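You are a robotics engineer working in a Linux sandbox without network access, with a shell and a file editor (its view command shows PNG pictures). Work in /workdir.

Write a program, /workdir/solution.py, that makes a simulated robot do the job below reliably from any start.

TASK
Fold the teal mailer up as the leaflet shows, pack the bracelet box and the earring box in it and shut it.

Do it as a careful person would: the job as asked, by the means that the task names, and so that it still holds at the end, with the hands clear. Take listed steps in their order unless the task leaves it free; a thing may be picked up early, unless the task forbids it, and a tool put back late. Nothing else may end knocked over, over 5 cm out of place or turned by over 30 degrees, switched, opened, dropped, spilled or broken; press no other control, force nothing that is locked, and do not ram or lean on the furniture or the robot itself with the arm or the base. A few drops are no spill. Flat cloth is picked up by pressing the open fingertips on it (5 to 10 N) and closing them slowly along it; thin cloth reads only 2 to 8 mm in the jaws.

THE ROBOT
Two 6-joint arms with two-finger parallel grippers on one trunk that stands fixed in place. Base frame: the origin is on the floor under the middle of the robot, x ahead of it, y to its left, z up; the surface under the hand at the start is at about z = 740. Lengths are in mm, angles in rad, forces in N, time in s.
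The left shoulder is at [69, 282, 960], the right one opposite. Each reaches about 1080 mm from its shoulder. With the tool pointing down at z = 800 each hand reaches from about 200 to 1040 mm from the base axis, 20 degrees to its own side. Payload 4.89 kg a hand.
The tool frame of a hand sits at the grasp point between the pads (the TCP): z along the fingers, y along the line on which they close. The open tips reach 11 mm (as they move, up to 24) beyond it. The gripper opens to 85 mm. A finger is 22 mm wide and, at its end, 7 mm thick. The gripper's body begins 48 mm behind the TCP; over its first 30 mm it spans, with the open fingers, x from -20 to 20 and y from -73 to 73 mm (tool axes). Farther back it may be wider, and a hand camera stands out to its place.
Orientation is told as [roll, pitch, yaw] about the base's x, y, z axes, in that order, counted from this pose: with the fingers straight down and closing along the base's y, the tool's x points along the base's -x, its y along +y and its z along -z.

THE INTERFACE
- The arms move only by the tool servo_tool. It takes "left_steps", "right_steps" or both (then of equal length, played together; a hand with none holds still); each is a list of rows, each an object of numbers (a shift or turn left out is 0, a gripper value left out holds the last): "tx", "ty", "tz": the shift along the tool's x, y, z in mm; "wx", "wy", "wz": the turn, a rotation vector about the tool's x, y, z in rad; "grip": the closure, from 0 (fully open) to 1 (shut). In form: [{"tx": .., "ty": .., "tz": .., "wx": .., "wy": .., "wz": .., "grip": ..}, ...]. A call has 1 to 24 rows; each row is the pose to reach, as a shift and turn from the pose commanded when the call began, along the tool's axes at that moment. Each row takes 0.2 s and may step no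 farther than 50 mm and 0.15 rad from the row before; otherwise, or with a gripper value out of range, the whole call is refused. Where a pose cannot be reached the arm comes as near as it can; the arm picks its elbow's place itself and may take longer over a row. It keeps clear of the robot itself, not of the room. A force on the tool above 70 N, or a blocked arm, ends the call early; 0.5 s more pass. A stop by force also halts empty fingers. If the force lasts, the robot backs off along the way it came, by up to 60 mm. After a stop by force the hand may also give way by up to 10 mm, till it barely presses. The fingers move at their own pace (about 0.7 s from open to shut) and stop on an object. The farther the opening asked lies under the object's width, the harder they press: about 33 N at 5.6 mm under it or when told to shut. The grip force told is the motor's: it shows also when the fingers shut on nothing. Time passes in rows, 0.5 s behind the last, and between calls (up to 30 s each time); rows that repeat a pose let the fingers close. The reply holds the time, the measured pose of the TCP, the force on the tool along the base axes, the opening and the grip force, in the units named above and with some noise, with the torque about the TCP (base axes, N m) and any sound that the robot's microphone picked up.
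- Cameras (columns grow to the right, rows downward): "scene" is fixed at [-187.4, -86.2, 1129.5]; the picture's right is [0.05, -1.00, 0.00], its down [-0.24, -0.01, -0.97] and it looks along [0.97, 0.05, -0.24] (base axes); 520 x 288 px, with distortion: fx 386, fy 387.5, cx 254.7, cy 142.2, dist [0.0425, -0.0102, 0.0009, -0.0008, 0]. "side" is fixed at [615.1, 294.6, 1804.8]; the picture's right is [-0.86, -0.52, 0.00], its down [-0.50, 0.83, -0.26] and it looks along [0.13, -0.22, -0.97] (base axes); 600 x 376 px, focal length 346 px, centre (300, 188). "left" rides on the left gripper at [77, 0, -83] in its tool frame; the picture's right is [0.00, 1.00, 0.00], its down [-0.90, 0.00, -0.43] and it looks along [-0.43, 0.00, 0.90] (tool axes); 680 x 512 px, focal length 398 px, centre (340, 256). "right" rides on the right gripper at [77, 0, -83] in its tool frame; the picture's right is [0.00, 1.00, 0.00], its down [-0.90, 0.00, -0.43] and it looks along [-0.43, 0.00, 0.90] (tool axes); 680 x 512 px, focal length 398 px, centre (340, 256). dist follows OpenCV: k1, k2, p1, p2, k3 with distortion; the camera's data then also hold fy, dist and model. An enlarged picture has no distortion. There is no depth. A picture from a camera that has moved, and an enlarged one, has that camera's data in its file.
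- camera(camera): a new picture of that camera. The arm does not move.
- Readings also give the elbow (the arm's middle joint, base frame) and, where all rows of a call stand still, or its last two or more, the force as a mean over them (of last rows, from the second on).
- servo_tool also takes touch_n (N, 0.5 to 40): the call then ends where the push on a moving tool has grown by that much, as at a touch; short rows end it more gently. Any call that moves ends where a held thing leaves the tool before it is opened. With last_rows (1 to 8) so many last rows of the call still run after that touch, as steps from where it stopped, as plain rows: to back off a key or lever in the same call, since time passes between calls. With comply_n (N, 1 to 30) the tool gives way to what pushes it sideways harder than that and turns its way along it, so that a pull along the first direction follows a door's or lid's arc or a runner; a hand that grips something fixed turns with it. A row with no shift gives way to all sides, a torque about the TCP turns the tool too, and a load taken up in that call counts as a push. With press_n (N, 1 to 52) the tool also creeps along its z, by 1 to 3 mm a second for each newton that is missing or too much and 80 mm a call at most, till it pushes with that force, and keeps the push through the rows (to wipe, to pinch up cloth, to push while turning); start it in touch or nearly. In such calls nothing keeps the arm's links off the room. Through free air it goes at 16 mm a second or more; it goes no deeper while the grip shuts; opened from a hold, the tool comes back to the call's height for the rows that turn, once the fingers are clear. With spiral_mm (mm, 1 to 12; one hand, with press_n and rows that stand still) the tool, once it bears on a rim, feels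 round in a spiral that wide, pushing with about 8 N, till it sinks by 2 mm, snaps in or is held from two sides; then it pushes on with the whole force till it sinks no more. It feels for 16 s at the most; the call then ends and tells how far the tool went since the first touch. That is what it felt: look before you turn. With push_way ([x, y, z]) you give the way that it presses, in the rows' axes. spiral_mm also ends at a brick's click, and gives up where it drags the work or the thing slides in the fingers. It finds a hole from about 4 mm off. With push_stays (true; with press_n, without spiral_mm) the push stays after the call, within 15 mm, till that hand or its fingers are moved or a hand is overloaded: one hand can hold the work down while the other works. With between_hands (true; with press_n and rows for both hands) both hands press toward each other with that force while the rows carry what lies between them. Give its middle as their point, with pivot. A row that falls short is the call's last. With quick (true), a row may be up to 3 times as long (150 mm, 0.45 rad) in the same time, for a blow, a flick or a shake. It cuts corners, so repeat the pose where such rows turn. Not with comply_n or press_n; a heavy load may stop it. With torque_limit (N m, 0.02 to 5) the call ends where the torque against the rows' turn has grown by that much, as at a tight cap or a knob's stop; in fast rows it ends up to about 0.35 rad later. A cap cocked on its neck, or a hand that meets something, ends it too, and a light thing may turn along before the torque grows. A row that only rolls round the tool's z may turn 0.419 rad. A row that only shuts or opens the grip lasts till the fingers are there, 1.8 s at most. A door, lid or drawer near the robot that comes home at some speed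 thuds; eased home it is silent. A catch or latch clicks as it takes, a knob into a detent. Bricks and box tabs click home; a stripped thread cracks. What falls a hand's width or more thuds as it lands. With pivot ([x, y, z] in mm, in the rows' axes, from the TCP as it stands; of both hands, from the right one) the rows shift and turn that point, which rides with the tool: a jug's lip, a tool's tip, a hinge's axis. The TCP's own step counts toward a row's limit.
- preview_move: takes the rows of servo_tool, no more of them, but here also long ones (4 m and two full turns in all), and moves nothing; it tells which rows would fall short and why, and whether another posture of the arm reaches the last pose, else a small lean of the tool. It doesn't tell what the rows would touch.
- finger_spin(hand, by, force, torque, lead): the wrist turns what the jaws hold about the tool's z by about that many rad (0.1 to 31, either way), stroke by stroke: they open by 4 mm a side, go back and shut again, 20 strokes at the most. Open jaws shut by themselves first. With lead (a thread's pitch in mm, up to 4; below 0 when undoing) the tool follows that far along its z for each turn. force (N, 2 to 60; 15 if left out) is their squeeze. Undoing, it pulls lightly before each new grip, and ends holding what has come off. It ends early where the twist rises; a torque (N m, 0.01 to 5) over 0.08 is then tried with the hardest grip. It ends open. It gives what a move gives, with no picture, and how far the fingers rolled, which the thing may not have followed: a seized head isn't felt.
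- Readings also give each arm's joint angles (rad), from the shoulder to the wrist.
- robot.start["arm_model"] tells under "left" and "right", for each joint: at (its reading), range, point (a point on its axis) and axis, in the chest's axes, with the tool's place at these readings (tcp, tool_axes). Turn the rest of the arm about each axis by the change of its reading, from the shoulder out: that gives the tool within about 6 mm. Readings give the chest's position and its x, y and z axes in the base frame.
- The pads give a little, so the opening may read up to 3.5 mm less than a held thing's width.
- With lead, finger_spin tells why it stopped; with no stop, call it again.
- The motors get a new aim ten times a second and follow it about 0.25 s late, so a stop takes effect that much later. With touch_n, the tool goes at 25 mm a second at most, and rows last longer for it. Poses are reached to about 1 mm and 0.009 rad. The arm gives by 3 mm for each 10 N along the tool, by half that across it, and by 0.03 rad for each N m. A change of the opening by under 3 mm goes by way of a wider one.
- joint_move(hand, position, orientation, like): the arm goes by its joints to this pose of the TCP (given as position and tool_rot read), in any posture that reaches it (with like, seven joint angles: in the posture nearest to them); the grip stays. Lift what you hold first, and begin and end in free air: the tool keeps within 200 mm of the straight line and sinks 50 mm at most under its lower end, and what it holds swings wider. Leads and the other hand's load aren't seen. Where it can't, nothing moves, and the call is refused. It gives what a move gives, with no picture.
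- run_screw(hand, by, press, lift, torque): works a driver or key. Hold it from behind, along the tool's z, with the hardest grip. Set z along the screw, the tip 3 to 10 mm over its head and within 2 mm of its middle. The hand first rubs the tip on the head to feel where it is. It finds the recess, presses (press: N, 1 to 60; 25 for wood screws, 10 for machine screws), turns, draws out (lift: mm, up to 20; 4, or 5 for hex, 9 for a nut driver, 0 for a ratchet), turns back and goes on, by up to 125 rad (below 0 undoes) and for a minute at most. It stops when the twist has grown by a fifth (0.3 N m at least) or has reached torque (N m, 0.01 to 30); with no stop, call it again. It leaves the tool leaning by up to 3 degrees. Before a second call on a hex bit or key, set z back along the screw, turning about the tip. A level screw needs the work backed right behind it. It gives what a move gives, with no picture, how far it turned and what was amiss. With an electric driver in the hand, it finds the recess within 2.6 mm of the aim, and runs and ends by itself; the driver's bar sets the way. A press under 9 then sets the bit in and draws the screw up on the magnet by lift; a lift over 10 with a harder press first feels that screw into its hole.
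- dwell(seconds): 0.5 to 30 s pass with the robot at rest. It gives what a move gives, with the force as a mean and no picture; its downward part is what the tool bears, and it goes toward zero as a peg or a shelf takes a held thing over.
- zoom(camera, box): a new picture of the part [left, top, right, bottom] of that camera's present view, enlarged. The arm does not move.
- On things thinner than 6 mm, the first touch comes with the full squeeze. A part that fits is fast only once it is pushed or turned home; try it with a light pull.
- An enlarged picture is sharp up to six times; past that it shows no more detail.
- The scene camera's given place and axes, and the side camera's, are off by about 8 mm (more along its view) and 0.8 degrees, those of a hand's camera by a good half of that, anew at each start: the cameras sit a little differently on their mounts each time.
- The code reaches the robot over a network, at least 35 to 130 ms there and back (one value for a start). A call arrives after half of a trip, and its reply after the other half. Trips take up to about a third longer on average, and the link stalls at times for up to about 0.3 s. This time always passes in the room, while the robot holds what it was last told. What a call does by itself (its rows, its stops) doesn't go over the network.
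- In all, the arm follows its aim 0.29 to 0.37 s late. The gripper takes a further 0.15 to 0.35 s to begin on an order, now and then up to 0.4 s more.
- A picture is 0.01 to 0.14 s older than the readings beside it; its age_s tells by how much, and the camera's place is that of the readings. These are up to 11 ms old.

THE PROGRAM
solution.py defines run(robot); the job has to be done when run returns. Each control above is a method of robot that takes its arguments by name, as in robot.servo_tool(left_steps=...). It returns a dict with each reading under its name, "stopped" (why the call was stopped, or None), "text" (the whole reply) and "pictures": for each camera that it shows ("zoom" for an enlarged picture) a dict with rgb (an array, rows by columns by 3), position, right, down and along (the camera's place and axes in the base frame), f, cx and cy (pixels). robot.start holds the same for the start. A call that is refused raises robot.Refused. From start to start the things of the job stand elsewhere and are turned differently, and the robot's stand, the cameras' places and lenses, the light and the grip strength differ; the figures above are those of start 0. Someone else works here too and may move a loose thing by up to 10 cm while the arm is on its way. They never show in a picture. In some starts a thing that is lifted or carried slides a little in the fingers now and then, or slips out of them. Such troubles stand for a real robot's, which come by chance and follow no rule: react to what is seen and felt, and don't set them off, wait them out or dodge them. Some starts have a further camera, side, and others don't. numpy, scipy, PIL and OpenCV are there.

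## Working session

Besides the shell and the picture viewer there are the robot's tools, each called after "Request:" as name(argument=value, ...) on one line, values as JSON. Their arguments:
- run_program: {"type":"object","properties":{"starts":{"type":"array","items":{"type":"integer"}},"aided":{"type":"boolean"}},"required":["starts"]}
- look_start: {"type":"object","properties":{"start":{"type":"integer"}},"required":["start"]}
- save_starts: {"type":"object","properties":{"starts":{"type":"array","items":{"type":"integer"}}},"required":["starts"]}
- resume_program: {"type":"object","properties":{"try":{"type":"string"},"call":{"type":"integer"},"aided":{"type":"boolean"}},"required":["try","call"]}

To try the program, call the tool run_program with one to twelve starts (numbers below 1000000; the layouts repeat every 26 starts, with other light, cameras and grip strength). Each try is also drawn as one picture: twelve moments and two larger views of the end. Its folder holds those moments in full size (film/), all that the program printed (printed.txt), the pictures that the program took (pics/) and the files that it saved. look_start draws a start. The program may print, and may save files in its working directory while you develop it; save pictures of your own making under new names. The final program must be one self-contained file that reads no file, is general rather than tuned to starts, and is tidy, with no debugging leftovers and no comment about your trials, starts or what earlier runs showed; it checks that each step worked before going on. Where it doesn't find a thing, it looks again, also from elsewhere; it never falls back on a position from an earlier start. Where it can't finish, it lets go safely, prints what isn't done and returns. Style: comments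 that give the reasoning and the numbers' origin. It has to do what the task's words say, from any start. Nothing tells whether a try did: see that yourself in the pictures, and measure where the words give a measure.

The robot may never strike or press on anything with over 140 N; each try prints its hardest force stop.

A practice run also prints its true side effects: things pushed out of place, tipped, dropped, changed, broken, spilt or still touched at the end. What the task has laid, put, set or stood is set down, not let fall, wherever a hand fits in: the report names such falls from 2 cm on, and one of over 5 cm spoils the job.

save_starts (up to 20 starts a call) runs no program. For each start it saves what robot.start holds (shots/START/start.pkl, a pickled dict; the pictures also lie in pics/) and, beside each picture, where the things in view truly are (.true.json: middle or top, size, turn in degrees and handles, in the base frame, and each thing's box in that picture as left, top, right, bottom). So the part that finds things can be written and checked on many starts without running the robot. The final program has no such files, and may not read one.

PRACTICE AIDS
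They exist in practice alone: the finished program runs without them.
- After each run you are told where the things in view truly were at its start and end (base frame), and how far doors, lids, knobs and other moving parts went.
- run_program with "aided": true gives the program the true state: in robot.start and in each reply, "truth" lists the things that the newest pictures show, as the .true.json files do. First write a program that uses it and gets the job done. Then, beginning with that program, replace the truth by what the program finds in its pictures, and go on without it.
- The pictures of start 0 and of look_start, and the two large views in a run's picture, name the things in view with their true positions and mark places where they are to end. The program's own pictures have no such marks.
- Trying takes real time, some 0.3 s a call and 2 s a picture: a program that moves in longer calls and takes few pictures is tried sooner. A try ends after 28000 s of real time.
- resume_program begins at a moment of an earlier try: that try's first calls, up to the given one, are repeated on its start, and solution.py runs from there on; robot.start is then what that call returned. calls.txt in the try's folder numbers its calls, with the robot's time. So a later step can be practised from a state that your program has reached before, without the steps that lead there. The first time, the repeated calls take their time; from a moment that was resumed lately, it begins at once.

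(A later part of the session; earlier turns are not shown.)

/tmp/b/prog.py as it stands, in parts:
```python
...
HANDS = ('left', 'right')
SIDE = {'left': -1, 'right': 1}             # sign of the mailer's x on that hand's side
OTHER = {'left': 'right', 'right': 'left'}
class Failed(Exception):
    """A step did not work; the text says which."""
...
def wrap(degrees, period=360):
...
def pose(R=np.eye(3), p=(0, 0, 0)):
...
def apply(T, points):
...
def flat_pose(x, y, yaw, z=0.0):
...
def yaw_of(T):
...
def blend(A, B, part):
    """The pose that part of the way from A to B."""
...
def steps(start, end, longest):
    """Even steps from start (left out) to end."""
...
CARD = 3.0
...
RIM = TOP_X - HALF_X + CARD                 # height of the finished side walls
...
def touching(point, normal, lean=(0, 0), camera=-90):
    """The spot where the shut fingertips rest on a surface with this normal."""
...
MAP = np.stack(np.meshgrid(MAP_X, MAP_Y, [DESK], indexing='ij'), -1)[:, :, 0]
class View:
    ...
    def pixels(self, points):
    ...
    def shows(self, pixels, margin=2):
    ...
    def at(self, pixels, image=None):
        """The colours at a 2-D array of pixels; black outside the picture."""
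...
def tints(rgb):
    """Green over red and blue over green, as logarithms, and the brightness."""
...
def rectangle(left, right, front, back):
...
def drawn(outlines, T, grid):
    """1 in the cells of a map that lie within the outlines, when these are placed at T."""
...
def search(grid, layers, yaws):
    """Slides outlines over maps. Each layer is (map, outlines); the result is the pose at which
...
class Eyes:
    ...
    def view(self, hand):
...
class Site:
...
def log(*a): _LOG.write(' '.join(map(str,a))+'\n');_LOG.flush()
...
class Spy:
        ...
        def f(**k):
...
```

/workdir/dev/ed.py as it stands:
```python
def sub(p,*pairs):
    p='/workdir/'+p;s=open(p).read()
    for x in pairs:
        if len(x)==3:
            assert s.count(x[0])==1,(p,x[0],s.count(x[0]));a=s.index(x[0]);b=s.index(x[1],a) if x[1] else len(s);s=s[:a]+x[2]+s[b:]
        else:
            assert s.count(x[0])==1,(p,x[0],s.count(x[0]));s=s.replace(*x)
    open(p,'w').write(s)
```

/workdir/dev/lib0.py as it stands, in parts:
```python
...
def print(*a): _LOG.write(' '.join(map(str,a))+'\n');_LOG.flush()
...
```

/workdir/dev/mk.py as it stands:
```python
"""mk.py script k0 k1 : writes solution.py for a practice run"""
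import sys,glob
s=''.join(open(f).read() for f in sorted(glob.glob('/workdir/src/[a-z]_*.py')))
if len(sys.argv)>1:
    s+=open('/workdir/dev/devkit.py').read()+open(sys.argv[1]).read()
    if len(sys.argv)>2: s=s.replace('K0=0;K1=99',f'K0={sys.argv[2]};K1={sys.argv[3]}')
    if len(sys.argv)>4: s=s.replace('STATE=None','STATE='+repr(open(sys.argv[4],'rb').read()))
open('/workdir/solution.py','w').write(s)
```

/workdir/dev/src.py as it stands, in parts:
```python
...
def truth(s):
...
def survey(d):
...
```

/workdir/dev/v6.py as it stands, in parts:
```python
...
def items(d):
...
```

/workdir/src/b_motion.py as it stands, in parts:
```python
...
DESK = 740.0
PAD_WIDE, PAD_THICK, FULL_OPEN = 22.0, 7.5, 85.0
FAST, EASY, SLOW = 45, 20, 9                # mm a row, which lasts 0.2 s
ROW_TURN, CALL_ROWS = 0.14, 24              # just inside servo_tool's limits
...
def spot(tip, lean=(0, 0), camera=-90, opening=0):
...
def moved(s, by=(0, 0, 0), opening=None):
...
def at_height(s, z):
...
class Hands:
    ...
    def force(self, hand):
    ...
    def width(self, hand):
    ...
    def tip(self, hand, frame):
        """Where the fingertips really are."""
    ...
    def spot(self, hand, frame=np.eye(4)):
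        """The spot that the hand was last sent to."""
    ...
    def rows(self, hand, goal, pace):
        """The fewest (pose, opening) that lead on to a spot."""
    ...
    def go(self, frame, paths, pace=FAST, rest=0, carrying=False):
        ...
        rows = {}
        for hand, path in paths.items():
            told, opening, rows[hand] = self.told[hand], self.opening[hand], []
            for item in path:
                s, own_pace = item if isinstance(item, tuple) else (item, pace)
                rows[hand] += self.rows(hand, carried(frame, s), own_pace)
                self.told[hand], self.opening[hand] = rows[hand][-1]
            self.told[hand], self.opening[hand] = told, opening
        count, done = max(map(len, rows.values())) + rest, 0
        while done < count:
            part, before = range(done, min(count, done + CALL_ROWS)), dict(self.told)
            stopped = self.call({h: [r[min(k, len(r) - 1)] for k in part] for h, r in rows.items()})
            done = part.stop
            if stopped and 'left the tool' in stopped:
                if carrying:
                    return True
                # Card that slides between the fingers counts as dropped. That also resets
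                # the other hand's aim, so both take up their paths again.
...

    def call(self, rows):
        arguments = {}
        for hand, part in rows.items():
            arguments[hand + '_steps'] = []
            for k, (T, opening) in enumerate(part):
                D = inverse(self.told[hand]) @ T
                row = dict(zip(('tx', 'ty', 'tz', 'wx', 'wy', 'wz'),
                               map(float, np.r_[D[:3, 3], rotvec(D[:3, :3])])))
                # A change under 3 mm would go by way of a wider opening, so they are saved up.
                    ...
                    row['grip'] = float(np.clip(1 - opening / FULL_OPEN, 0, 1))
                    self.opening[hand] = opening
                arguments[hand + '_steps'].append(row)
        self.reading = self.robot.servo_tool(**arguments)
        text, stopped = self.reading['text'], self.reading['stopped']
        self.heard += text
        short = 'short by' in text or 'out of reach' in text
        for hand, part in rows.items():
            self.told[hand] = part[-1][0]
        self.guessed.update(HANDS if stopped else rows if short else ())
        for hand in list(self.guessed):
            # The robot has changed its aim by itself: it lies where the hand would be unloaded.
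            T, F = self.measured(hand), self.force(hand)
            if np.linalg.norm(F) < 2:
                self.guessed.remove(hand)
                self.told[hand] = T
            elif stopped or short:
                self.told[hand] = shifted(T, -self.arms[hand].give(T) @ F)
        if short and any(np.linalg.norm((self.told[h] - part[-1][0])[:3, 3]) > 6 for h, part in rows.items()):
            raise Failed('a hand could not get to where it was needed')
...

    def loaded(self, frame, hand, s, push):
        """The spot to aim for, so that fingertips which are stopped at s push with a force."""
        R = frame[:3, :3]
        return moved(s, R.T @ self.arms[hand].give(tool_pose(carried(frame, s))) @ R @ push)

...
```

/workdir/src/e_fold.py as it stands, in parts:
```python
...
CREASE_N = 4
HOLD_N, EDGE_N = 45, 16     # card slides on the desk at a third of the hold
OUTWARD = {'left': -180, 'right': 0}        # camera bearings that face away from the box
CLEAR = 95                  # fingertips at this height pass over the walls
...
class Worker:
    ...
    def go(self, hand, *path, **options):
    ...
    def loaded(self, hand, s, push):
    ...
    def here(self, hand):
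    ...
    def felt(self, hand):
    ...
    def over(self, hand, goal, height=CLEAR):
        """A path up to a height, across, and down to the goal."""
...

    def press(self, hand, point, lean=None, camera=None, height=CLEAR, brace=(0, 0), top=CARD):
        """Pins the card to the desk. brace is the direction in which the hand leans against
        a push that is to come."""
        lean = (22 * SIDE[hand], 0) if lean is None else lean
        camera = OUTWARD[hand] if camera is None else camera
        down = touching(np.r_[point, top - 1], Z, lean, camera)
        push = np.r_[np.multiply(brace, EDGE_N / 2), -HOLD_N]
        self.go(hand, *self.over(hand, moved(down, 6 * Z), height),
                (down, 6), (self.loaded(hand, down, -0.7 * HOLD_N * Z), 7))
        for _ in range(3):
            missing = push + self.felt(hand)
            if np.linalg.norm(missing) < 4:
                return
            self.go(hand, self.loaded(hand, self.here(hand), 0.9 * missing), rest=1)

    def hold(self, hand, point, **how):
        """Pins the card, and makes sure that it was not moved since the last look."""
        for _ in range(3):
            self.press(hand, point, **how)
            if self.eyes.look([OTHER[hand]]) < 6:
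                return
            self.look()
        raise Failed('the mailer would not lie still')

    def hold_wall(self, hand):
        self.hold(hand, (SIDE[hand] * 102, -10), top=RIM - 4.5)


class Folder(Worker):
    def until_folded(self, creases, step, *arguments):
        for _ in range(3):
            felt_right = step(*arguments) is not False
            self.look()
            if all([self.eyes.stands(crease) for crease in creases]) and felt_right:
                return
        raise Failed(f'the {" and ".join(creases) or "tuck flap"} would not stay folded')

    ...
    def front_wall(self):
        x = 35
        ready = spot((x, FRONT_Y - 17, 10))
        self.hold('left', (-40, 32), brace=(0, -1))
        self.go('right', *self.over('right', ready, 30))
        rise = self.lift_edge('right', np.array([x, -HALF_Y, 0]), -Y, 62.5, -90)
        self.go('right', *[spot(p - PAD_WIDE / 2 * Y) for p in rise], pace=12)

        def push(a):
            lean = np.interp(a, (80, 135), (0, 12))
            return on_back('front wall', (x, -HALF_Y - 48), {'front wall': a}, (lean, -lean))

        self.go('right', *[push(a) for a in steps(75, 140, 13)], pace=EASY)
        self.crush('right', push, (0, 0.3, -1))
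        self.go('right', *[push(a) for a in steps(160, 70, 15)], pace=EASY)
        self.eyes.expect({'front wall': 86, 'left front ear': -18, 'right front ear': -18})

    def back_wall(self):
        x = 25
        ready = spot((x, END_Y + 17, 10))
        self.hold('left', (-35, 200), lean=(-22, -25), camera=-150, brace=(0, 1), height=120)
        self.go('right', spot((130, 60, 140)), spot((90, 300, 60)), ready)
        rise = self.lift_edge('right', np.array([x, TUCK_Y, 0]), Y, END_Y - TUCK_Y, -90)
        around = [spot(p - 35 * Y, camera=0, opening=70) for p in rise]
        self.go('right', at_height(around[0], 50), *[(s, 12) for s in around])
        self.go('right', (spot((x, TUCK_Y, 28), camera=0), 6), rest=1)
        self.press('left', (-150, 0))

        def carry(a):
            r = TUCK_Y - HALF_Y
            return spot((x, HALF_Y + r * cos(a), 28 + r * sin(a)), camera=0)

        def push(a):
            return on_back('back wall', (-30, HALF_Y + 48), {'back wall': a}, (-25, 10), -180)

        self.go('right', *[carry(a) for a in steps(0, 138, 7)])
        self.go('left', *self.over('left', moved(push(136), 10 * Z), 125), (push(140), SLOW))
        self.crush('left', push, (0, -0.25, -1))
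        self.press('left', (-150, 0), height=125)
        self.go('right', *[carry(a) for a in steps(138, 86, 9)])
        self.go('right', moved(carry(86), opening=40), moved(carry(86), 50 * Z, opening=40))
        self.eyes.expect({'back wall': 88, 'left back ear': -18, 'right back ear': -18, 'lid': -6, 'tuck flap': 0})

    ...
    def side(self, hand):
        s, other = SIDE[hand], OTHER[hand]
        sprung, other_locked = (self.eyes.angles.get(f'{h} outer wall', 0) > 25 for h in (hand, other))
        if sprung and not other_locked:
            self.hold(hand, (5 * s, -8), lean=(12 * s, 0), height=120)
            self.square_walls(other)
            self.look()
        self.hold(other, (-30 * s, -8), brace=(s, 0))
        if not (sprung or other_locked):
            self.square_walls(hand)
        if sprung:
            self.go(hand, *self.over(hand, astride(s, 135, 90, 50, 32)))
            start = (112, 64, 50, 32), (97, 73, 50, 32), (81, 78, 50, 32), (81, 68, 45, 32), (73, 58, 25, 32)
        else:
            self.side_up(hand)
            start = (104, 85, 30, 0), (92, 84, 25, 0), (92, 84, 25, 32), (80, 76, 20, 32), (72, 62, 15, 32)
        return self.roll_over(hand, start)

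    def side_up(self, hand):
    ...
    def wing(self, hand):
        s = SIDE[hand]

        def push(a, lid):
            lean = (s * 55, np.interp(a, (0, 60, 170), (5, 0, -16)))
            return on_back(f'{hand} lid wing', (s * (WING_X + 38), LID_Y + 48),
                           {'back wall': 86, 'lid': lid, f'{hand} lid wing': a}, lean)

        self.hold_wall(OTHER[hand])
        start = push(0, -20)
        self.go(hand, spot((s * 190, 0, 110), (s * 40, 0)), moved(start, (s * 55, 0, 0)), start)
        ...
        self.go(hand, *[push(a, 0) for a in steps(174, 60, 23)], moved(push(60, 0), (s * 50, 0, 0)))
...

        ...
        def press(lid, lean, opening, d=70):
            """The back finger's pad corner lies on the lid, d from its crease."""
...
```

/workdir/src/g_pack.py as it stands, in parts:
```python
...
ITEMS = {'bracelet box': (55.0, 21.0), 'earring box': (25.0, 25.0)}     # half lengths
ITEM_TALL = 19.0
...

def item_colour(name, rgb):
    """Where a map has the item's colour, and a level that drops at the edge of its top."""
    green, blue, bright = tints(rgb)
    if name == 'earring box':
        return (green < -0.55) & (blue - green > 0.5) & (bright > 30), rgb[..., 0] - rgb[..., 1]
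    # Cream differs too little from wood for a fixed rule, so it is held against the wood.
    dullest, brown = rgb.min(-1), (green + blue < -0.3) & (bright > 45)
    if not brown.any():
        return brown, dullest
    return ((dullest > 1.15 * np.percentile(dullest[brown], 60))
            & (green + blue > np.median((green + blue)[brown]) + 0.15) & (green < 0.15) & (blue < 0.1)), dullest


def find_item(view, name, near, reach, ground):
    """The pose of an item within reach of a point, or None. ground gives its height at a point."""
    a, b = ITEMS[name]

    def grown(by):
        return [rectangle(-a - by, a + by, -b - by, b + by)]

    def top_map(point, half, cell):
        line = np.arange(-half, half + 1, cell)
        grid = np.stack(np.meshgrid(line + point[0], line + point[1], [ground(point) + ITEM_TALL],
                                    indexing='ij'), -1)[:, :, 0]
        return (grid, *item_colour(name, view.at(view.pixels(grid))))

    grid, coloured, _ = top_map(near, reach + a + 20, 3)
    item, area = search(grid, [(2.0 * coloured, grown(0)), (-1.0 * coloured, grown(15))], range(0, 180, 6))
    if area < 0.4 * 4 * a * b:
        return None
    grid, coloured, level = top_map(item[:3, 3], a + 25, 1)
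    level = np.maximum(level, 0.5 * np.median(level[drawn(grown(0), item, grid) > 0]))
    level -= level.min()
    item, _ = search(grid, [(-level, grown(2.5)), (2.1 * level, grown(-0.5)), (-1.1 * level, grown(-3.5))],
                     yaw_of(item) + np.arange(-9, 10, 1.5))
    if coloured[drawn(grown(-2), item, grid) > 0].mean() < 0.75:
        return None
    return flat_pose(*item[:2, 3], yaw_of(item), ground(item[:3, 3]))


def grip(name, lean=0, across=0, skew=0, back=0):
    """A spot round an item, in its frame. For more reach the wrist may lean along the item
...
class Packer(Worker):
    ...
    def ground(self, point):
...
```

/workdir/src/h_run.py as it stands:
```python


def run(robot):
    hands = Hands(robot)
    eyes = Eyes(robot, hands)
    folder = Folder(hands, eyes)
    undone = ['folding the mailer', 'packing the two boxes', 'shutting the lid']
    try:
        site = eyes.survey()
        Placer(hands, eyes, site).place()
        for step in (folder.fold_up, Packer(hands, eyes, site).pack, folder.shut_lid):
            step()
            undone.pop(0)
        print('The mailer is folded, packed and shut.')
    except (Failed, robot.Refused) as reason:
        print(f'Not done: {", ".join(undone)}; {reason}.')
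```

View /workdir/dev/a.png

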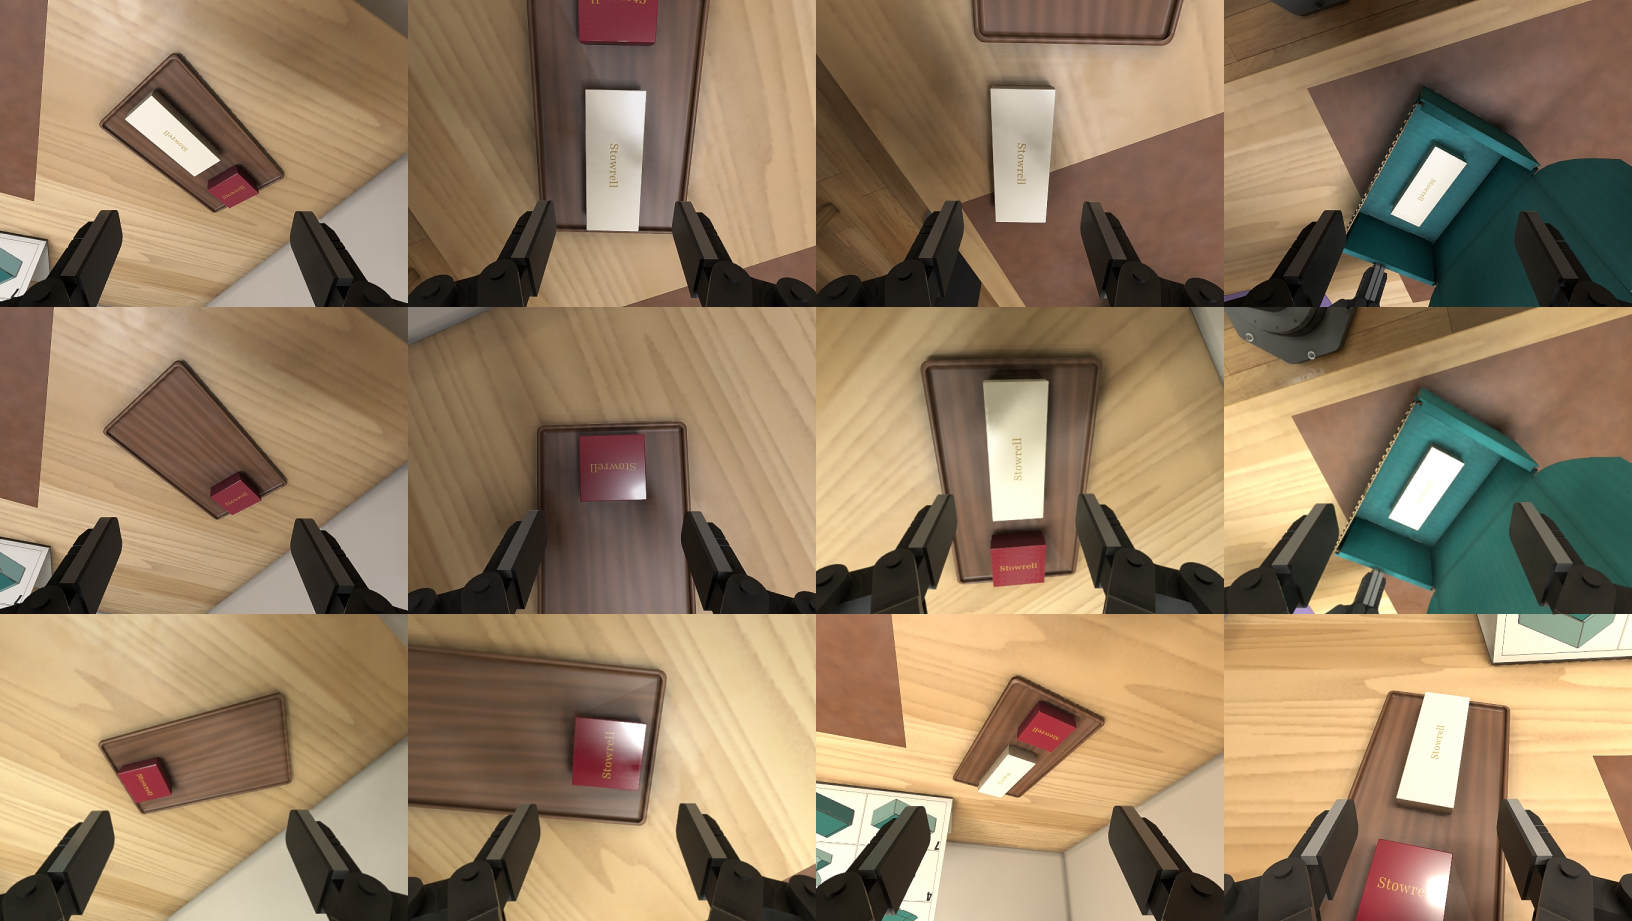

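```bash
cd /workdir/dev && python - <<'E'
from ed import sub
sub('src/g_pack.py',
("def item_colour(name, rgb):","def grip(name",'''def item_colour(name, rgb):
    """Where a map has the item's colour."""
    green, blue, bright = tints(rgb)
    if name == 'earring box':
        return (green < -0.45) & (blue > 0.02) & (bright > 30)
    # Cream differs too little from wood for a fixed rule, so it is held against the wood.
    dullest, brown = rgb.min(-1), (green + blue < -0.3) & (bright > 45)
    if not brown.any():
        return brown
    return ((dullest > 1.15 * np.percentile(dullest[brown], 60))
            & (green + blue > np.median((green + blue)[brown]) + 0.15) & (green < 0.15) & (blue < 0.1))


def find_item(view, name, near, reach, ground):
    """The pose of an item within reach of a point, or None. ground gives its height at a point.
    Glare may whiten the glossy tops, so colour only tells where to look for the outline."""
    a, b = ITEMS[name]
    yaws = np.arange(0, 90 if a == b else 180, 1.5)

    def grown(by):
        return [rectangle(-a - by, a + by, -b - by, b + by)]

    def seen(point, half, cell, height):
        line = np.arange(-half, half + 1, cell)
        grid = np.stack(np.meshgrid(line + point[0], line + point[1], [ground(point) + height],
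                                    indexing='ij'), -1)[:, :, 0]
        return grid, view.at(view.pixels(grid))

    def edges(rgb):
        """From 0 to 1; a step of a tenth in brightness counts half."""
        level = np.log(cv2.GaussianBlur(rgb, (0, 0), 0.8) + 30)
        slope = np.sqrt(np.square(np.gradient(level, axis=(0, 1))).sum(0).mean(-1))
        return slope / (slope + 0.03)

    grid, rgb = seen(near, reach + a + 20, 3, ITEM_TALL)
    coloured = item_colour(name, rgb)
    rough, _ = search(grid, [(2.0 * coloured, grown(0)), (-1.0 * coloured, grown(15))], yaws[::4])
    found = []
    for point in (rough[:3, 3], near):
        foot = edges(seen(point, a + 40, 1, 0)[1])
        grid, rgb = seen(point, a + 40, 1, ITEM_TALL)
        top, coloured = edges(rgb), item_colour(name, rgb)
        both = top + 0.4 * foot
        both -= cv2.GaussianBlur(both, (0, 0), 4)
        item, _ = search(grid, [(both, grown(0.5)), (0.05 * coloured - both, grown(-1.5))], yaws)
        within = drawn(grown(-1.5), item, grid)
        outline = drawn(grown(0.5), item, grid) > within
        found.append(((top[outline] > 0.4).mean(), coloured[within > 0].mean(), both[outline].mean(), item))
    DBG[:] = [np.round(f[:3],2).tolist() for f in found]
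    found = [f for f in found if f[0] > 0.6 and f[1] > 0.15]
    if not found:
        return None
    item = max(found, key=lambda f: f[0] + f[1])[-1]
    return flat_pose(*item[:2, 3], yaw_of(item), ground(item[:3, 3]))
DBG=[]

'''))
E
cat > v7.py <<'E'
from v6 import *
import ast
for d in sorted(glob.glob('/workdir/runs/027*')):
    try: I=list(items(d))
    except Exception: continue
    last=[]
    for k,(L,v) in enumerate(I):
        if any(np.linalg.norm(np.subtract(L['pos'],p))<8 for p in last): continue
        last.append(L['pos']);t=L['true'];g=t['centre'][2]-9.3;t0=time.time()
        r=find_item(v,L['name'],np.array(L['near']),L['reach'],lambda p:g)
        print(d[-7:],k,L['name'][:4],None if r is None else np.r_[r[:2,3]-t['centre'][:2],wrap(yaw_of(r)-t['yaw'],90)],DBG,f'{time.time()-t0:.1f}s')
E
python v7.py
```

```text
start11 0 brac [1. 0. 0.] [[0.99, 1.0, 0.39], [0.99, 1.0, 0.38]] 1.0s
start11 1 brac [0. 0. 0.] [[1.0, 0.99, 0.43], [1.0, 0.99, 0.43]] 1.0s
start11 2 brac [-0.1 -0.1 -1. ] [[0.99, 0.99, 0.35], [0.99, 0.99, 0.35]] 1.0s
start11 3 brac [-0.1 -0.1 -1. ] [[0.99, 0.73, 0.32], [0.99, 0.73, 0.32]] 1.0s
start11 4 brac [-0.1 -0.1 -1. ] [[1.0, 1.0, 0.35], [1.0, 1.0, 0.35]] 1.0s
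start25 0 brac [-1.   0.  -0.5] [[1.0, 1.0, 0.35], [1.0, 1.0, 0.36]] 1.0s
start25 1 brac [-1.   0.  -0.5] [[1.0, 0.99, 0.39], [1.0, 0.99, 0.39]] 1.0s
start25 2 brac [-1.   0.  -0.5] [[1.0, 1.0, 0.37], [1.0, 1.0, 0.37]] 1.0s
start25 3 brac [-1.   0.  -0.5] [[0.99, 0.92, 0.34], [0.99, 0.92, 0.34]] 1.0s
start25 4 brac [-0.7 -1.   0. ] [[1.0, 1.0, 0.36], [1.0, 1.0, 0.36]] 1.0s
start25 6 earr [ 1.  -1.   2.5] [[0.99, 0.55, 0.15], [0.99, 0.55, 0.15]] 0.3s
start25 7 earr [-1.  -1.   2.5] [[1.0, 0.88, 0.21], [1.0, 0.88, 0.21]] 0.3s
_start9 0 brac [ 0.  -1.   0.5] [[1.0, 0.99, 0.36], [0.99, 1.0, 0.37]] 1.0s
_start9 1 brac [-2.   0.   0.5] [[1.0, 0.98, 0.36], [1.0, 0.98, 0.36]] 0.9s
_start9 2 brac [0.  0.  0.5] [[1.0, 1.0, 0.36], [1.0, 1.0, 0.36]] 1.0s
_start9 3 brac [-1.   1.   0.5] [[0.99, 0.99, 0.34], [0.99, 0.99, 0.34]] 1.0s
_start9 4 brac [-0.9 -0.7 -1. ] [[1.0, 0.99, 0.34], [1.0, 0.99, 0.34]] 1.0s
_start9 6 earr [-1.   1.  -2.5] [[0.99, 0.59, 0.2], [0.99, 0.59, 0.2]] 0.3s
_start9 7 earr [ 0.   0.  -2.5] [[0.97, 0.89, 0.28], [0.97, 0.89, 0.28]] 0.3s
```

```bash
cd /workdir/dev && cat > v8.py <<'E'
from src import *
from multiprocessing import Pool
cv2.setNumThreads(1)
def one(d):
    s=int(d.split('start')[1]);T=truth(s);V=survey(d)[0];g=np.random.default_rng(s);o=[]
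    for v in V:
        for name in ITEMS:
            t=T[name];c=np.array(t['centre']);box=apply(flat_pose(*c[:2],t['yaw'],c[2]+9),rectangle(-ITEMS[name][0],ITEMS[name][0],-ITEMS[name][1],ITEMS[name][1]))
            px=v.pixels(box);vis=v.shows(px).all() and px[:,1].max()<290
            pts=MAP.reshape(-1,3);pts=pts[v.shows(v.pixels(pts),60)&(np.linalg.norm(pts-v.pose[:3,3],axis=1)<650)]
            for near in [pts[g.integers(len(pts))]]+([c+np.r_[g.uniform(-70,70,2),0]] if vis else []):
                r=find_item(v,name,near,200,lambda p:744)
                e=None if r is None else np.r_[r[:2,3]-c[:2],wrap(yaw_of(r)-t['yaw'],90)]
                kind=('miss' if vis and np.abs(near-c)[:2].max()<200 else None) if r is None else 'ok' if np.abs(e).max()<5 else 'off' if np.abs(e[:2]).max()<15 else 'FALSE'
                if kind: o.append((kind,s,name[:4],e,max(DBG,key=lambda f:f[0]+f[1])))
    return o
if __name__=='__main__':
    with Pool(2) as p: R=sum(p.map(one,sorted(glob.glob('/workdir/runs/022*')+glob.glob('/workdir/runs/027*1?'))),[])
    for n in('brac','earr'):
        ok=[r for r in R if r[0]=='ok' and r[2]==n];print(n,len(ok),np.percentile([r[4] for r in ok],[0,10,50],axis=0).round(2).tolist(),np.std([r[3] for r in ok],0))
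        F=[r for r in R if r[0]=='FALSE' and r[2]==n];print(len(F),'false')
        for r in sorted(F,key=lambda r:-r[4][0])[:7]+[r for r in R if r[0] in('miss','off') and r[2]==n]: print('  ',*r)
E
time python v8.py
```

```text
brac 16 [[0.89, 0.94, 0.18], [0.94, 0.98, 0.26], [1.0, 1.0, 0.31]] [1.3 1.  1.1]
18 false
   FALSE 7 brac [-135.  -699.    41.5] [0.9, 0.76, 0.44]
   FALSE 17 brac [-769. -746.   11.] [0.77, 0.5, 0.13]
   FALSE 7 brac [-17.  -1.   1.] [0.73, 0.67, 0.21]
   FALSE 25 brac [ -83.  -629.   -27.5] [0.71, 0.84, 0.12]
   FALSE 9 brac [  85. -607.   44.] [0.71, 0.98, 0.17]
   FALSE 14 brac [ -35. -510.    9.] [0.7, 0.98, 0.15]
   FALSE 9 brac [-344.   160.    24.5] [0.67, 0.99, 0.06]
   off 5 brac [-5.   2.  -5.5] [0.91, 0.91, 0.26]
earr 16 [[0.9, 0.63, 0.17], [0.97, 0.68, 0.18], [1.0, 0.83, 0.22]] [0.9 0.9 2.8]
2 false
   FALSE 9 earr [-32.  -10.   -2.5] [0.81, 0.62, 0.15]
   FALSE 0 earr [-12.  -19.   -1.5] [0.69, 0.8, 0.13]
real	1m3.438s
user	2m4.283s
sys	0m0.465s
```

```bash
cd /workdir/dev && python - <<'E'
from src import *
ims=[]
for d,p in(('027_start14',(480.5,-221.3)),('027_start2',(405,235))):
    V,M,er,q=survey('/workdir/runs/'+d);S=Site(V,M);im=cv2.resize(S.rgb.astype('f4'),None,fx=3,fy=3)
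    cv2.circle(im,(int((p[1]+900)*.6),int(p[0]*.6)),4,(255,0,0),1);c=int((p[1]+900)*.6);ims.append(im[100:600,c-250:c+250][::-1,::-1])
f=sorted(glob.glob('/workdir/runs/027_start2/film/*'));print(f[-4:]);ims.append(cv2.resize(cv2.imread(f[-1])[...,::-1],(666,500)))
grid(ims,3)
E
```

```text
['/workdir/runs/027_start2/film/08_148s.png', '/workdir/runs/027_start2/film/09_176s.png', '/workdir/runs/027_start2/film/10_197s.png', '/workdir/runs/027_start2/film/11_232s.png']
```

View /workdir/dev/a.png

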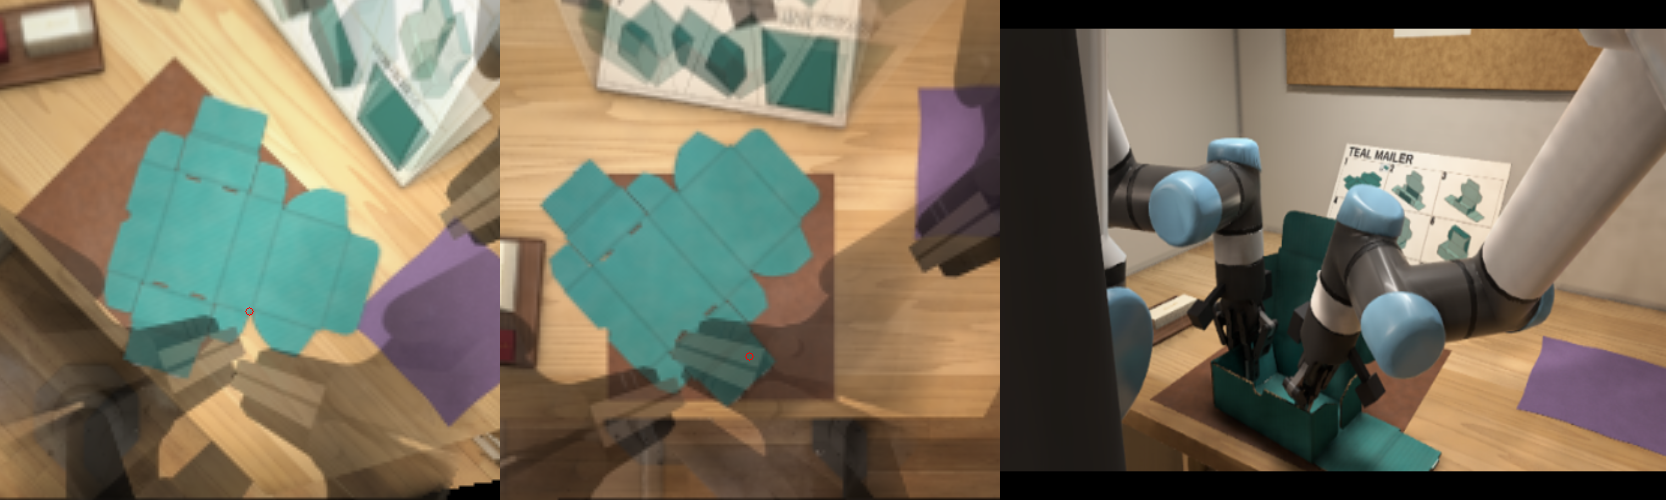

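```bash
cd /workdir/dev && python - <<'E'
from ed import sub
sub('src/g_pack.py',
("""        found.append(((top[outline] > 0.4).mean(), coloured""","def grip(name","""        edged, filled = (top[outline] > 0.4).mean(), coloured[within > 0].mean()
        if edged > 0.85 and filled > 0.15:
            return flat_pose(*item[:2, 3], yaw_of(item), ground(item[:3, 3]))
    return None


"""),("    found = []\n    for point in (rough","    for point in (rough"))
sub('src/b_motion.py',
("        count, done = max(map(len, rows.values())) + rest, 0\n        while done","    def call(self, rows):",'''        done = stops = 0
        while done < (count := max(map(len, rows.values())) + rest):
            part, before = range(done, min(count, done + CALL_ROWS)), dict(self.told)
            stopped = self.call({h: [r[min(k, len(r) - 1)] for k in part] for h, r in rows.items()})
            done = part.stop
            if not stopped:
                continue
            slipped = 'left the tool' in stopped
            stops += 0.2 if slipped else 1
            if slipped and carrying:
                return True
            if stops > 2:
                raise Failed(f'a move was {stopped}')
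            # A jolt ends a call, and so does card that slides between the fingers. That
            # resets the aims of both hands, so both go slowly back to their paths.
            row = re.search(r'row (\\d+)', stopped)
            reached = part.start + max(0, int(row[1]) - 1) if row else done
            for h in HANDS:
                r = rows.get(h, [(before[h], self.opening[h])])
                rows[h] = r[min(reached, len(r) - 1):]
            way = max(np.linalg.norm((rows[h][0][0] - self.told[h])[:3, 3]) for h in HANDS)
            for h in HANDS:
                rows[h][:0] = [(blend(self.told[h], rows[h][0][0], k), self.opening[h])
                               for k in steps(0, 1, 6 / max(way, 18))]
            done = 0
        return False

'''),
("""            self.told[hand] = part[-1][0]
""","""            self.told[hand] = part[-1][0]
            if stopped and any('grip' in row for row in arguments[hand + '_steps']):
                self.opening[hand] = np.clip(self.width(hand), 0, FULL_OPEN)
"""))
sub('src/e_fold.py',
("""        push = np.r_[np.multiply(brace""","    def hold(self",'''        push = np.r_[np.multiply(brace, EDGE_N / 2), -(FIRM_N if any(brace) else HOLD_N)]
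        self.go(hand, *self.over(hand, moved(down, 6 * Z), height),
                (down, 6), (self.loaded(hand, down, 0.7 * push * Z), 7))
        self.bear(hand, push)

    def bear(self, hand, push):
        """Corrects the aim of a hand that is in touch, until it pushes with this force."""
        for _ in range(3):
            missing = push + self.felt(hand)
            if np.linalg.norm(missing) < 4:
                return
            self.go(hand, self.loaded(hand, self.here(hand), 0.9 * missing), rest=1)

'''),
("HOLD_N, EDGE_N = 45, 16 ","HOLD_N, FIRM_N, EDGE_N = 35, 45, 16 "),
("""            self.side_up(hand)
""","""            self.side_up(hand)
            self.bear(other, -HOLD_N * Z)
"""))
E
python --version; cd ..; S=11 python dev/run.py dev/t1.py 5 99 | sed -n '/stage 9/,$p' | cut -c1-190
```

```text
Python 3.13.15
--- stage 9
[169] travel 313.8s L(-200.8,263.0,170.7)w85.0 | 
   item earr err(1.2,0.3,0.1)
[171] travel 318.7s L(-201.3,344.5,76.9)w70.0 | 
   item earr err(-0.8,0.3,0.1)
[173] pick 320.8s L(-179.8,354.7,15.9)w70.0 | 
[174] pick 322.2s L(-180.2,354.2,16.6)w49.8 | earr(976,-14,756,-152,0) 
[175] carry 326.2s L(-281.8,257.5,12.4)w49.8 | earr(876,85,751,-152,0) 
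[176] put 328.2s L(-282.5,257.1,94.9)w59.0 | earr(876,85,750,-152,0) 
[177] travel 332.8s L(-300.9,212.9,169.5)w85.0 | 
   item earr err(0.9,0.2,0.0)
[179] travel 335.1s L(-281.9,258.2,74.8)w70.0 | 
   item earr err(0.9,0.2,0.0)
[181] pick 337.2s L(-281.2,259.0,5.2)w70.0 | 
[182] pick 338.6s L(-281.2,258.9,6.1)w49.8 | earr(876,84,752,-152,0) 
[183] carry 344.0s L(0.2,-25.1,86.1)w49.8 | earr(600,-205,832,-179,0) 
[184] carry 346.6s L(1.6,-18.4,8.1)w49.8 | earr(607,-206,754,-179,0) 
[185] put 348.6s L(0.4,-19.1,95.7)w59.0 | earr(607,-206,752,-179,0) 
[186] travel 351.0s L(-68.4,-39.8,169.3)w85.0 | 
   item earr err(-0.4,-0.5,0.3)
[188] look 353.7s L(-123.2,-64.4,179.9) R(126.3,-64.7,179.8) | teal(626,-203,741,-88,0) 
   look 1.00 moved 3.1 err(-0.1,0.3,0.1) 
--- stage 10
[191] hold 356.7s R(102.1,-9.3,63.9)F(0,-1,23) | 
[192] bear 357.7s R(102.2,-9.4,63.6)F(0,-0,33) | 
   look 1.00 moved 0.8 err(0.4,0.4,-0.1) 
[194] wing 361.0s L(-125.2,98.4,103.0) | 
[195] wing 366.4s L(-54.5,55.5,115.3)F(-4,-3,2) | teal(631,-202,746,-91,2) brac(665,-204,756,-92,2) earr(612,-204,756,179,2) lid=-8 Lw=153 right_coup>Rw
[196] wing 367.6s L(-54.6,55.2,115.2)F(-4,-3,1) | 
[197] wing 369.6s L(-165.8,28.7,114.6) | teal(632,-202,742,-91,0) brac(665,-204,753,-92,0) earr(612,-204,753,178,0) lid=1 Lw=90 
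[198] look 372.6s L(-120.8,-76.4,180.0) R(128.5,-63.6,179.7) | 
   look 1.00 moved 10.6 err(-0.1,0.3,0.1) Lw=98/90
--- stage 11
[201] hold 375.6s L(-102.5,-10.0,63.5)F(-0,-1,24) | 
[202] bear 376.6s L(-102.6,-10.1,63.3)F(-0,-0,34) | 
   look 0.99 moved 1.0 err(-0.6,-0.0,0.3) Lw=98/90
[204] wing 379.9s R(124.7,98.7,101.9) | 
[205] wing 385.3s R(54.4,56.0,115.9)F(5,-3,2) | teal(637,-203,746,-88,3) brac(670,-203,757,-89,3) earr(618,-205,757,-179,3) lid=-8 Rw=153 
[206] wing 386.5s R(54.4,55.9,115.9)F(4,-3,1) | 
[207] wing 388.5s R(165.4,28.5,114.5) | teal(637,-203,742,-88,0) brac(671,-203,753,-89,0) earr(618,-206,753,-179,0) lid=1 Rw=90 
[208] look 391.5s L(-130.1,-65.2,180.2) R(119.1,-76.0,179.6) | 
   look 0.99 moved 11.7 err(-0.1,0.4,0.1) Lw=98/90 Rw=98/90
--- stage 12
[211] hold 394.5s L(-102.6,-10.0,63.5)F(-0,-1,24) | 
[212] bear 395.5s L(-102.6,-10.0,63.3)F(-0,-0,33) | 
   look 1.00 moved 0.6 err(-0.6,0.5,0.1) Lw=98/90 Rw=98/90
[214] tuck 398.4s R(24.9,81.4,213.2)w70.0 | 
[215] tuck 399.4s R(24.9,81.3,212.8)w2.7 | tuck=6 
[216] tuck 403.8s R(25.1,128.4,167.5)w2.7F(1,-1,4) | lid=-37 tuck=98 
[217] tuck 405.4s R(25.1,92.9,201.0)w2.7 | lid=-14 tuck=54 
[218] tuck 407.6s R(123.7,-38.7,250.5) | tuck=51 
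[219] look 410.4s L(-125.7,-65.3,180.1) R(123.8,-64.4,179.8) | 
   look 0.99 moved 0.6 err(-0.0,0.4,0.0) Lw=99/90 Rw=98/90
--- stage 13
[222] hold 413.4s L(-102.6,-9.9,63.5)F(-0,-1,24) | 
[223] bear 414.4s L(-102.5,-9.9,63.2)F(-0,-0,34) | 
   look 1.00 moved 0.5 err(-0.5,0.5,0.0) Lw=99/90 Rw=98/90
[225] shut 417.5s R(4.9,149.2,200.0)w50.0 | 
[226] shut 418.7s R(5.2,93.6,204.7)w50.0 | B=91 lid=-10 
[227] shut 419.9s R(5.2,42.9,189.9)w50.0F(0,1,3) | lid=11 tuck=62 
[228] shut 421.1s R(5.1,5.3,164.4)w50.2F(1,-3,6) | lid=30 tuck=77 
[229] shut 422.1s R(5.2,-13.6,136.7)w50.2F(1,-4,5) | B=84 lid=56 tuck=80 
[230] shut 423.1s R(5.1,-21.9,112.0)w50.5F(1,-9,5) | lid=69 tuck=94 
[231] shut 423.9s R(5.1,-28.0,93.4)w50.5F(1,-8,3) | lid=79 
[232] shut 424.7s R(5.1,-31.4,76.4)w50.4F(1,-6,2) | lid=88 tuck=90 
[233] shut 425.7s R(5.0,-30.8,75.2)w62.0 | F=83 tuck=87 
[234] shut 426.7s R(5.0,-32.8,73.7)w62.1F(0,1,4) | 
[235] shut 427.7s R(5.1,-41.3,68.8)w62.2F(0,3,7) | B=91 lid=91 
[236] shut 431.5s R(5.1,-41.4,68.8)w62.2F(0,3,7) | 
[237] shut 432.5s R(4.7,-44.5,126.0)w62.0 | 
[238] look 435.1s L(-125.9,-65.0,180.1) R(123.6,-64.8,179.8) | 
   look 0.97 moved 0.7 err(-0.1,0.4,-0.0) RBe=85/89 lid=85/92

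61s real, sim 175..435s, peak 50N
```

```bash
cd /workdir/dev && python - <<'E'
from ed import sub
sub('src/e_fold.py',
("    def press(self, hand, point, lean","    def bear(",'''    def press(self, hand, point, lean=None, camera=None, height=CLEAR, brace=None, top=CARD):
        """Pins the card to the desk. With brace, it does so firmly, and leans that way (N)
        against a push that is to come."""
        lean = (22 * SIDE[hand], 0) if lean is None else lean
        camera = OUTWARD[hand] if camera is None else camera
        down = touching(np.r_[point, top - 1], Z, lean, camera)
        push = -HOLD_N * Z if brace is None else np.r_[brace, -FIRM_N]
        self.go(hand, *self.over(hand, moved(down, 6 * Z), height),
                (down, 6), (self.loaded(hand, down, 0.7 * push * Z), 7))
        self.bear(hand, push)

'''),
("    def hold_wall(self, hand):","class Folder",'''    def hold_wall(self, hand, squarely=False):
        """Pins a side wall by its outer edge, out of the lid's way, or squarely on its top,
        which keeps the box from tipping."""
        s = SIDE[hand]
        x, top, inward = (85, RIM, 4) if squarely else (102, RIM - 4.5, 2)
        self.hold(hand, (s * x, -16), top=top, brace=(-s * inward, 0))


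'''),
("(-40, 32), brace=(0, -1))","(-40, 32), brace=(0, -EDGE_N / 2))"),
("camera=-150, brace=(0, 1),","camera=-150, brace=(0, EDGE_N / 2),"),
("-8), brace=(s, 0))","-8), brace=(s * EDGE_N / 2, 0))"),
("""        self.hold_wall(OTHER[hand])
        start = push(0, -20)""","""        self.hold_wall(OTHER[hand], squarely=True)
        start = push(0, -20)"""))
E
cd ..; S=11 python dev/run.py dev/t1.py 10 99 | cut -c1-190 | grep -v "hold\|   look"; sed -n 1,200p runs/021_start16/log.txt | cut -c1-150 | tail -32
```

```text
--- stage 10
[192] bear 357.7s R(83.9,-15.2,69.4)F(1,-0,43) | 
[194] wing 361.0s L(-125.6,98.1,103.0) | 
[195] wing 366.4s L(-52.2,62.1,114.3)F(-3,-4,-0) | teal(626,-203,743,-89,1) brac(660,-203,754,-89,1) earr(607,-206,754,-179,1) lid=-12 Lw=162 right_coup>Rw
[196] wing 367.6s L(-52.1,62.0,114.3)F(-3,-4,-0) | 
[197] wing 369.6s L(-165.1,41.1,114.6) | teal(627,-203,741,-89,0) brac(660,-203,752,-89,0) earr(607,-205,752,-179,0) lid=-0 Lw=96 
[198] look 372.6s L(-124.5,-66.0,180.0) R(125.1,-63.9,179.7) | 
--- stage 11
[202] bear 376.8s L(-84.6,-16.2,69.3)F(-2,-0,43) | 
[204] wing 380.1s R(125.2,98.4,101.8) | 
[205] wing 385.5s R(52.4,62.9,115.2)F(3,-4,-0) | lid=-14 Rw=161 left_link>Lw
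[206] wing 386.7s R(52.3,62.8,115.2)F(3,-4,-0) | 
[207] wing 388.7s R(165.3,41.0,114.5) | lid=-2 Rw=95 
[208] look 391.7s L(-126.3,-64.9,180.0) R(123.3,-65.6,179.7) | 
--- stage 12
[212] bear 395.9s L(-102.0,-15.9,63.0)F(-1,-0,43) | 
[214] tuck 398.8s R(25.0,81.0,213.2)w70.0 | 
[215] tuck 399.8s R(24.8,80.9,212.9)w2.7 | lid=0 tuck=6 
[216] tuck 404.2s R(24.9,127.9,167.6)w2.7F(0,-1,4) | lid=-37 tuck=98 
[217] tuck 405.8s R(24.9,92.4,201.2)w2.7 | lid=-14 tuck=54 
[218] tuck 408.0s R(123.7,-39.1,250.4) | tuck=51 
[219] look 410.8s L(-125.8,-65.4,180.0) R(123.8,-63.9,179.7) | 
--- stage 13
[223] bear 415.0s L(-102.1,-15.8,62.9)F(-1,-0,43) | 
[225] shut 418.1s R(4.7,149.2,200.1)w50.0 | 
[226] shut 419.3s R(4.9,93.2,204.8)w50.0 | B=90 lid=-9 
[227] shut 420.5s R(5.0,43.0,190.0)w50.0F(0,0,3) | lid=10 tuck=63 
[228] shut 421.7s R(5.0,4.8,164.2)w50.2F(0,-3,6) | lid=30 tuck=77 
[229] shut 422.7s R(5.0,-13.8,136.6)w50.2F(1,-4,5) | B=84 lid=55 tuck=82 
[230] shut 423.7s R(5.0,-21.7,111.9)w50.5F(1,-9,5) | lid=69 tuck=94 
[231] shut 424.5s R(4.9,-27.8,93.4)w50.5F(1,-8,3) | lid=79 
[232] shut 425.3s R(5.0,-31.5,76.4)w50.4F(0,-6,2) | lid=88 tuck=90 
[233] shut 426.3s R(5.2,-30.8,75.2)w62.0 | F=83 lid=85 tuck=88 
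[234] shut 427.3s R(5.1,-33.0,73.5)w62.0F(0,0,5) | lid=87 
[235] shut 428.3s R(5.2,-41.5,68.8)w62.2F(0,3,7) | B=91 lid=91 
[236] shut 432.1s R(5.1,-41.6,68.8)w62.2F(-0,3,7) | 
[237] shut 433.1s R(4.7,-44.2,126.0)w62.0 | 
[238] look 435.7s L(-125.9,-65.3,180.0) R(123.7,-64.0,179.7) | 

31s real, sim 354..436s, peak 50N
--- stage 0
{'left_joint angles': [0.822, 1.101, 0.0, 1.316, 3.714, 2.37, -1.372], 'left_elbow': [313.5, 136.3, 1152.2], 'right_joint angles': [-0.223, 0.323, 0.0
{'slack': np.float64(167.76808497396883), 'span': np.float64(649.2499847967902), 'far': np.float64(681.3593732582485), 'upright': np.float64(0.6954962
[1] s0 camera side | 
[2] s0 camera scene | LBe=90 
[3] s0 280.0s/125 L(-200.4,-0.9,248.4) r45N | lid=-9 tuck=53  the left forearm leant on something, up to 16 N
[4] s0 282.9s/130 R(197.2,-19.0,153.1) | teal(564,-186,741,-91,0) Lo=90 
[5] hold 285.8s/134 L(-101.3,-6.2,63.3)F(-0,3,28) | 
[6] hold 286.9s/137 L(-101.6,-6.2,63.1)F(1,-0,42) | 
[7] shut 289.9s/144 l42N R(6.6,152.8,197.4)w50.1 | 
[8] shut 291.2s/147 l41N R(5.2,94.0,202.9)w50.1 | tuck=57 lid=-2 
[9] shut 292.6s/152 l41N R(4.8,45.1,187.6)w50.1 | tuck=71 lid=15 B=86 
[10] shut 293.9s/156 l41N R(5.9,6.7,161.0)w50.1F(-0,-1,4) | tuck=90 lid=26 B=91 
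[11] shut 295.1s/159 l42N R(6.0,-11.5,134.0)w50.5F(1,-3,4) | tuck=106 lid=42 
[12] shut 296.2s/162 l41N R(5.8,-20.4,109.3)w51.2F(-2,-7,4) | tuck=116 lid=57 
[13] shut 297.1s/165 l41N R(5.7,-25.8,92.0)w50.6F(-1,-3,2) | tuck=113 lid=64 
[14] shut 299.1s/170 l42N R(6.4,-30.0,76.1)w50.0F(-1,-2,2) | tuck=111 lid=70 
[15] shut 300.9s/174 l42N R(6.1,-30.5,75.4)w62.5F(0,1,3) | tuck=96 lid=74 
[16] shut 302.0s/176 l42N R(5.8,-33.3,72.4)w62.5F(-0,1,3) | lid=82 tuck=94 
[17] shut 303.2s/178 l42N R(5.8,-41.4,68.7)w63.2F(1,3,7) | lid=91 tuck=88 
[18] shut 307.1s/183 l41N R(5.8,-41.7,68.8)w63.2F(-0,3,6) | 
[19] shut 308.3s/185 l41N R(5.2,-43.0,125.7)w62.4 | 
[20] shut 309.6s/186 L(-104.0,-9.1,112.0) | 
[21] s0 330.1s/198 | 
[22] s0 camera right | LFe=90 
```

```bash
cd /workdir/dev && python - <<'E'
from ed import sub
sub('src/b_motion.py',
("    def call(self, rows):\n        arguments = {}\n","    def call(self, rows, **arguments):\n"),
("    def loaded(self, frame",'''    def let_go(self):
        """Sets down a box that is still held, and takes both hands off the work."""
        for hand in HANDS:
            if self.width(hand) > max(20, self.opening[hand] + 3):
                lower = self.rows(hand, at_height(self.spot(hand), DESK), 8)
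                self.call({hand: lower[:CALL_ROWS]}, touch_n=4)
            here = self.spot(hand)
            opened = moved(here, opening=min(FULL_OPEN, self.width(hand) + 10))
            unloaded = at_height(opened, self.tip(hand, np.eye(4))[2] + 2)
            self.go(np.eye(4), {hand: [unloaded, unloaded, moved(unloaded, 100 * Z)]}, EASY)

    def loaded(self, frame'''))
s=open('/workdir/src/h_run.py').read()
open('/workdir/src/h_run.py','w').write(s+'''        try:
            hands.let_go()
        except (Failed, robot.Refused) as reason:
            print(f'The hands may not be clear of the work; {reason}.')
''')
E
cd ..; python dev/mk.py dev/t1.py 0 99;  python -c "import ast;ast.parse(open('solution.py').read())"
```

```text
(no output)
```

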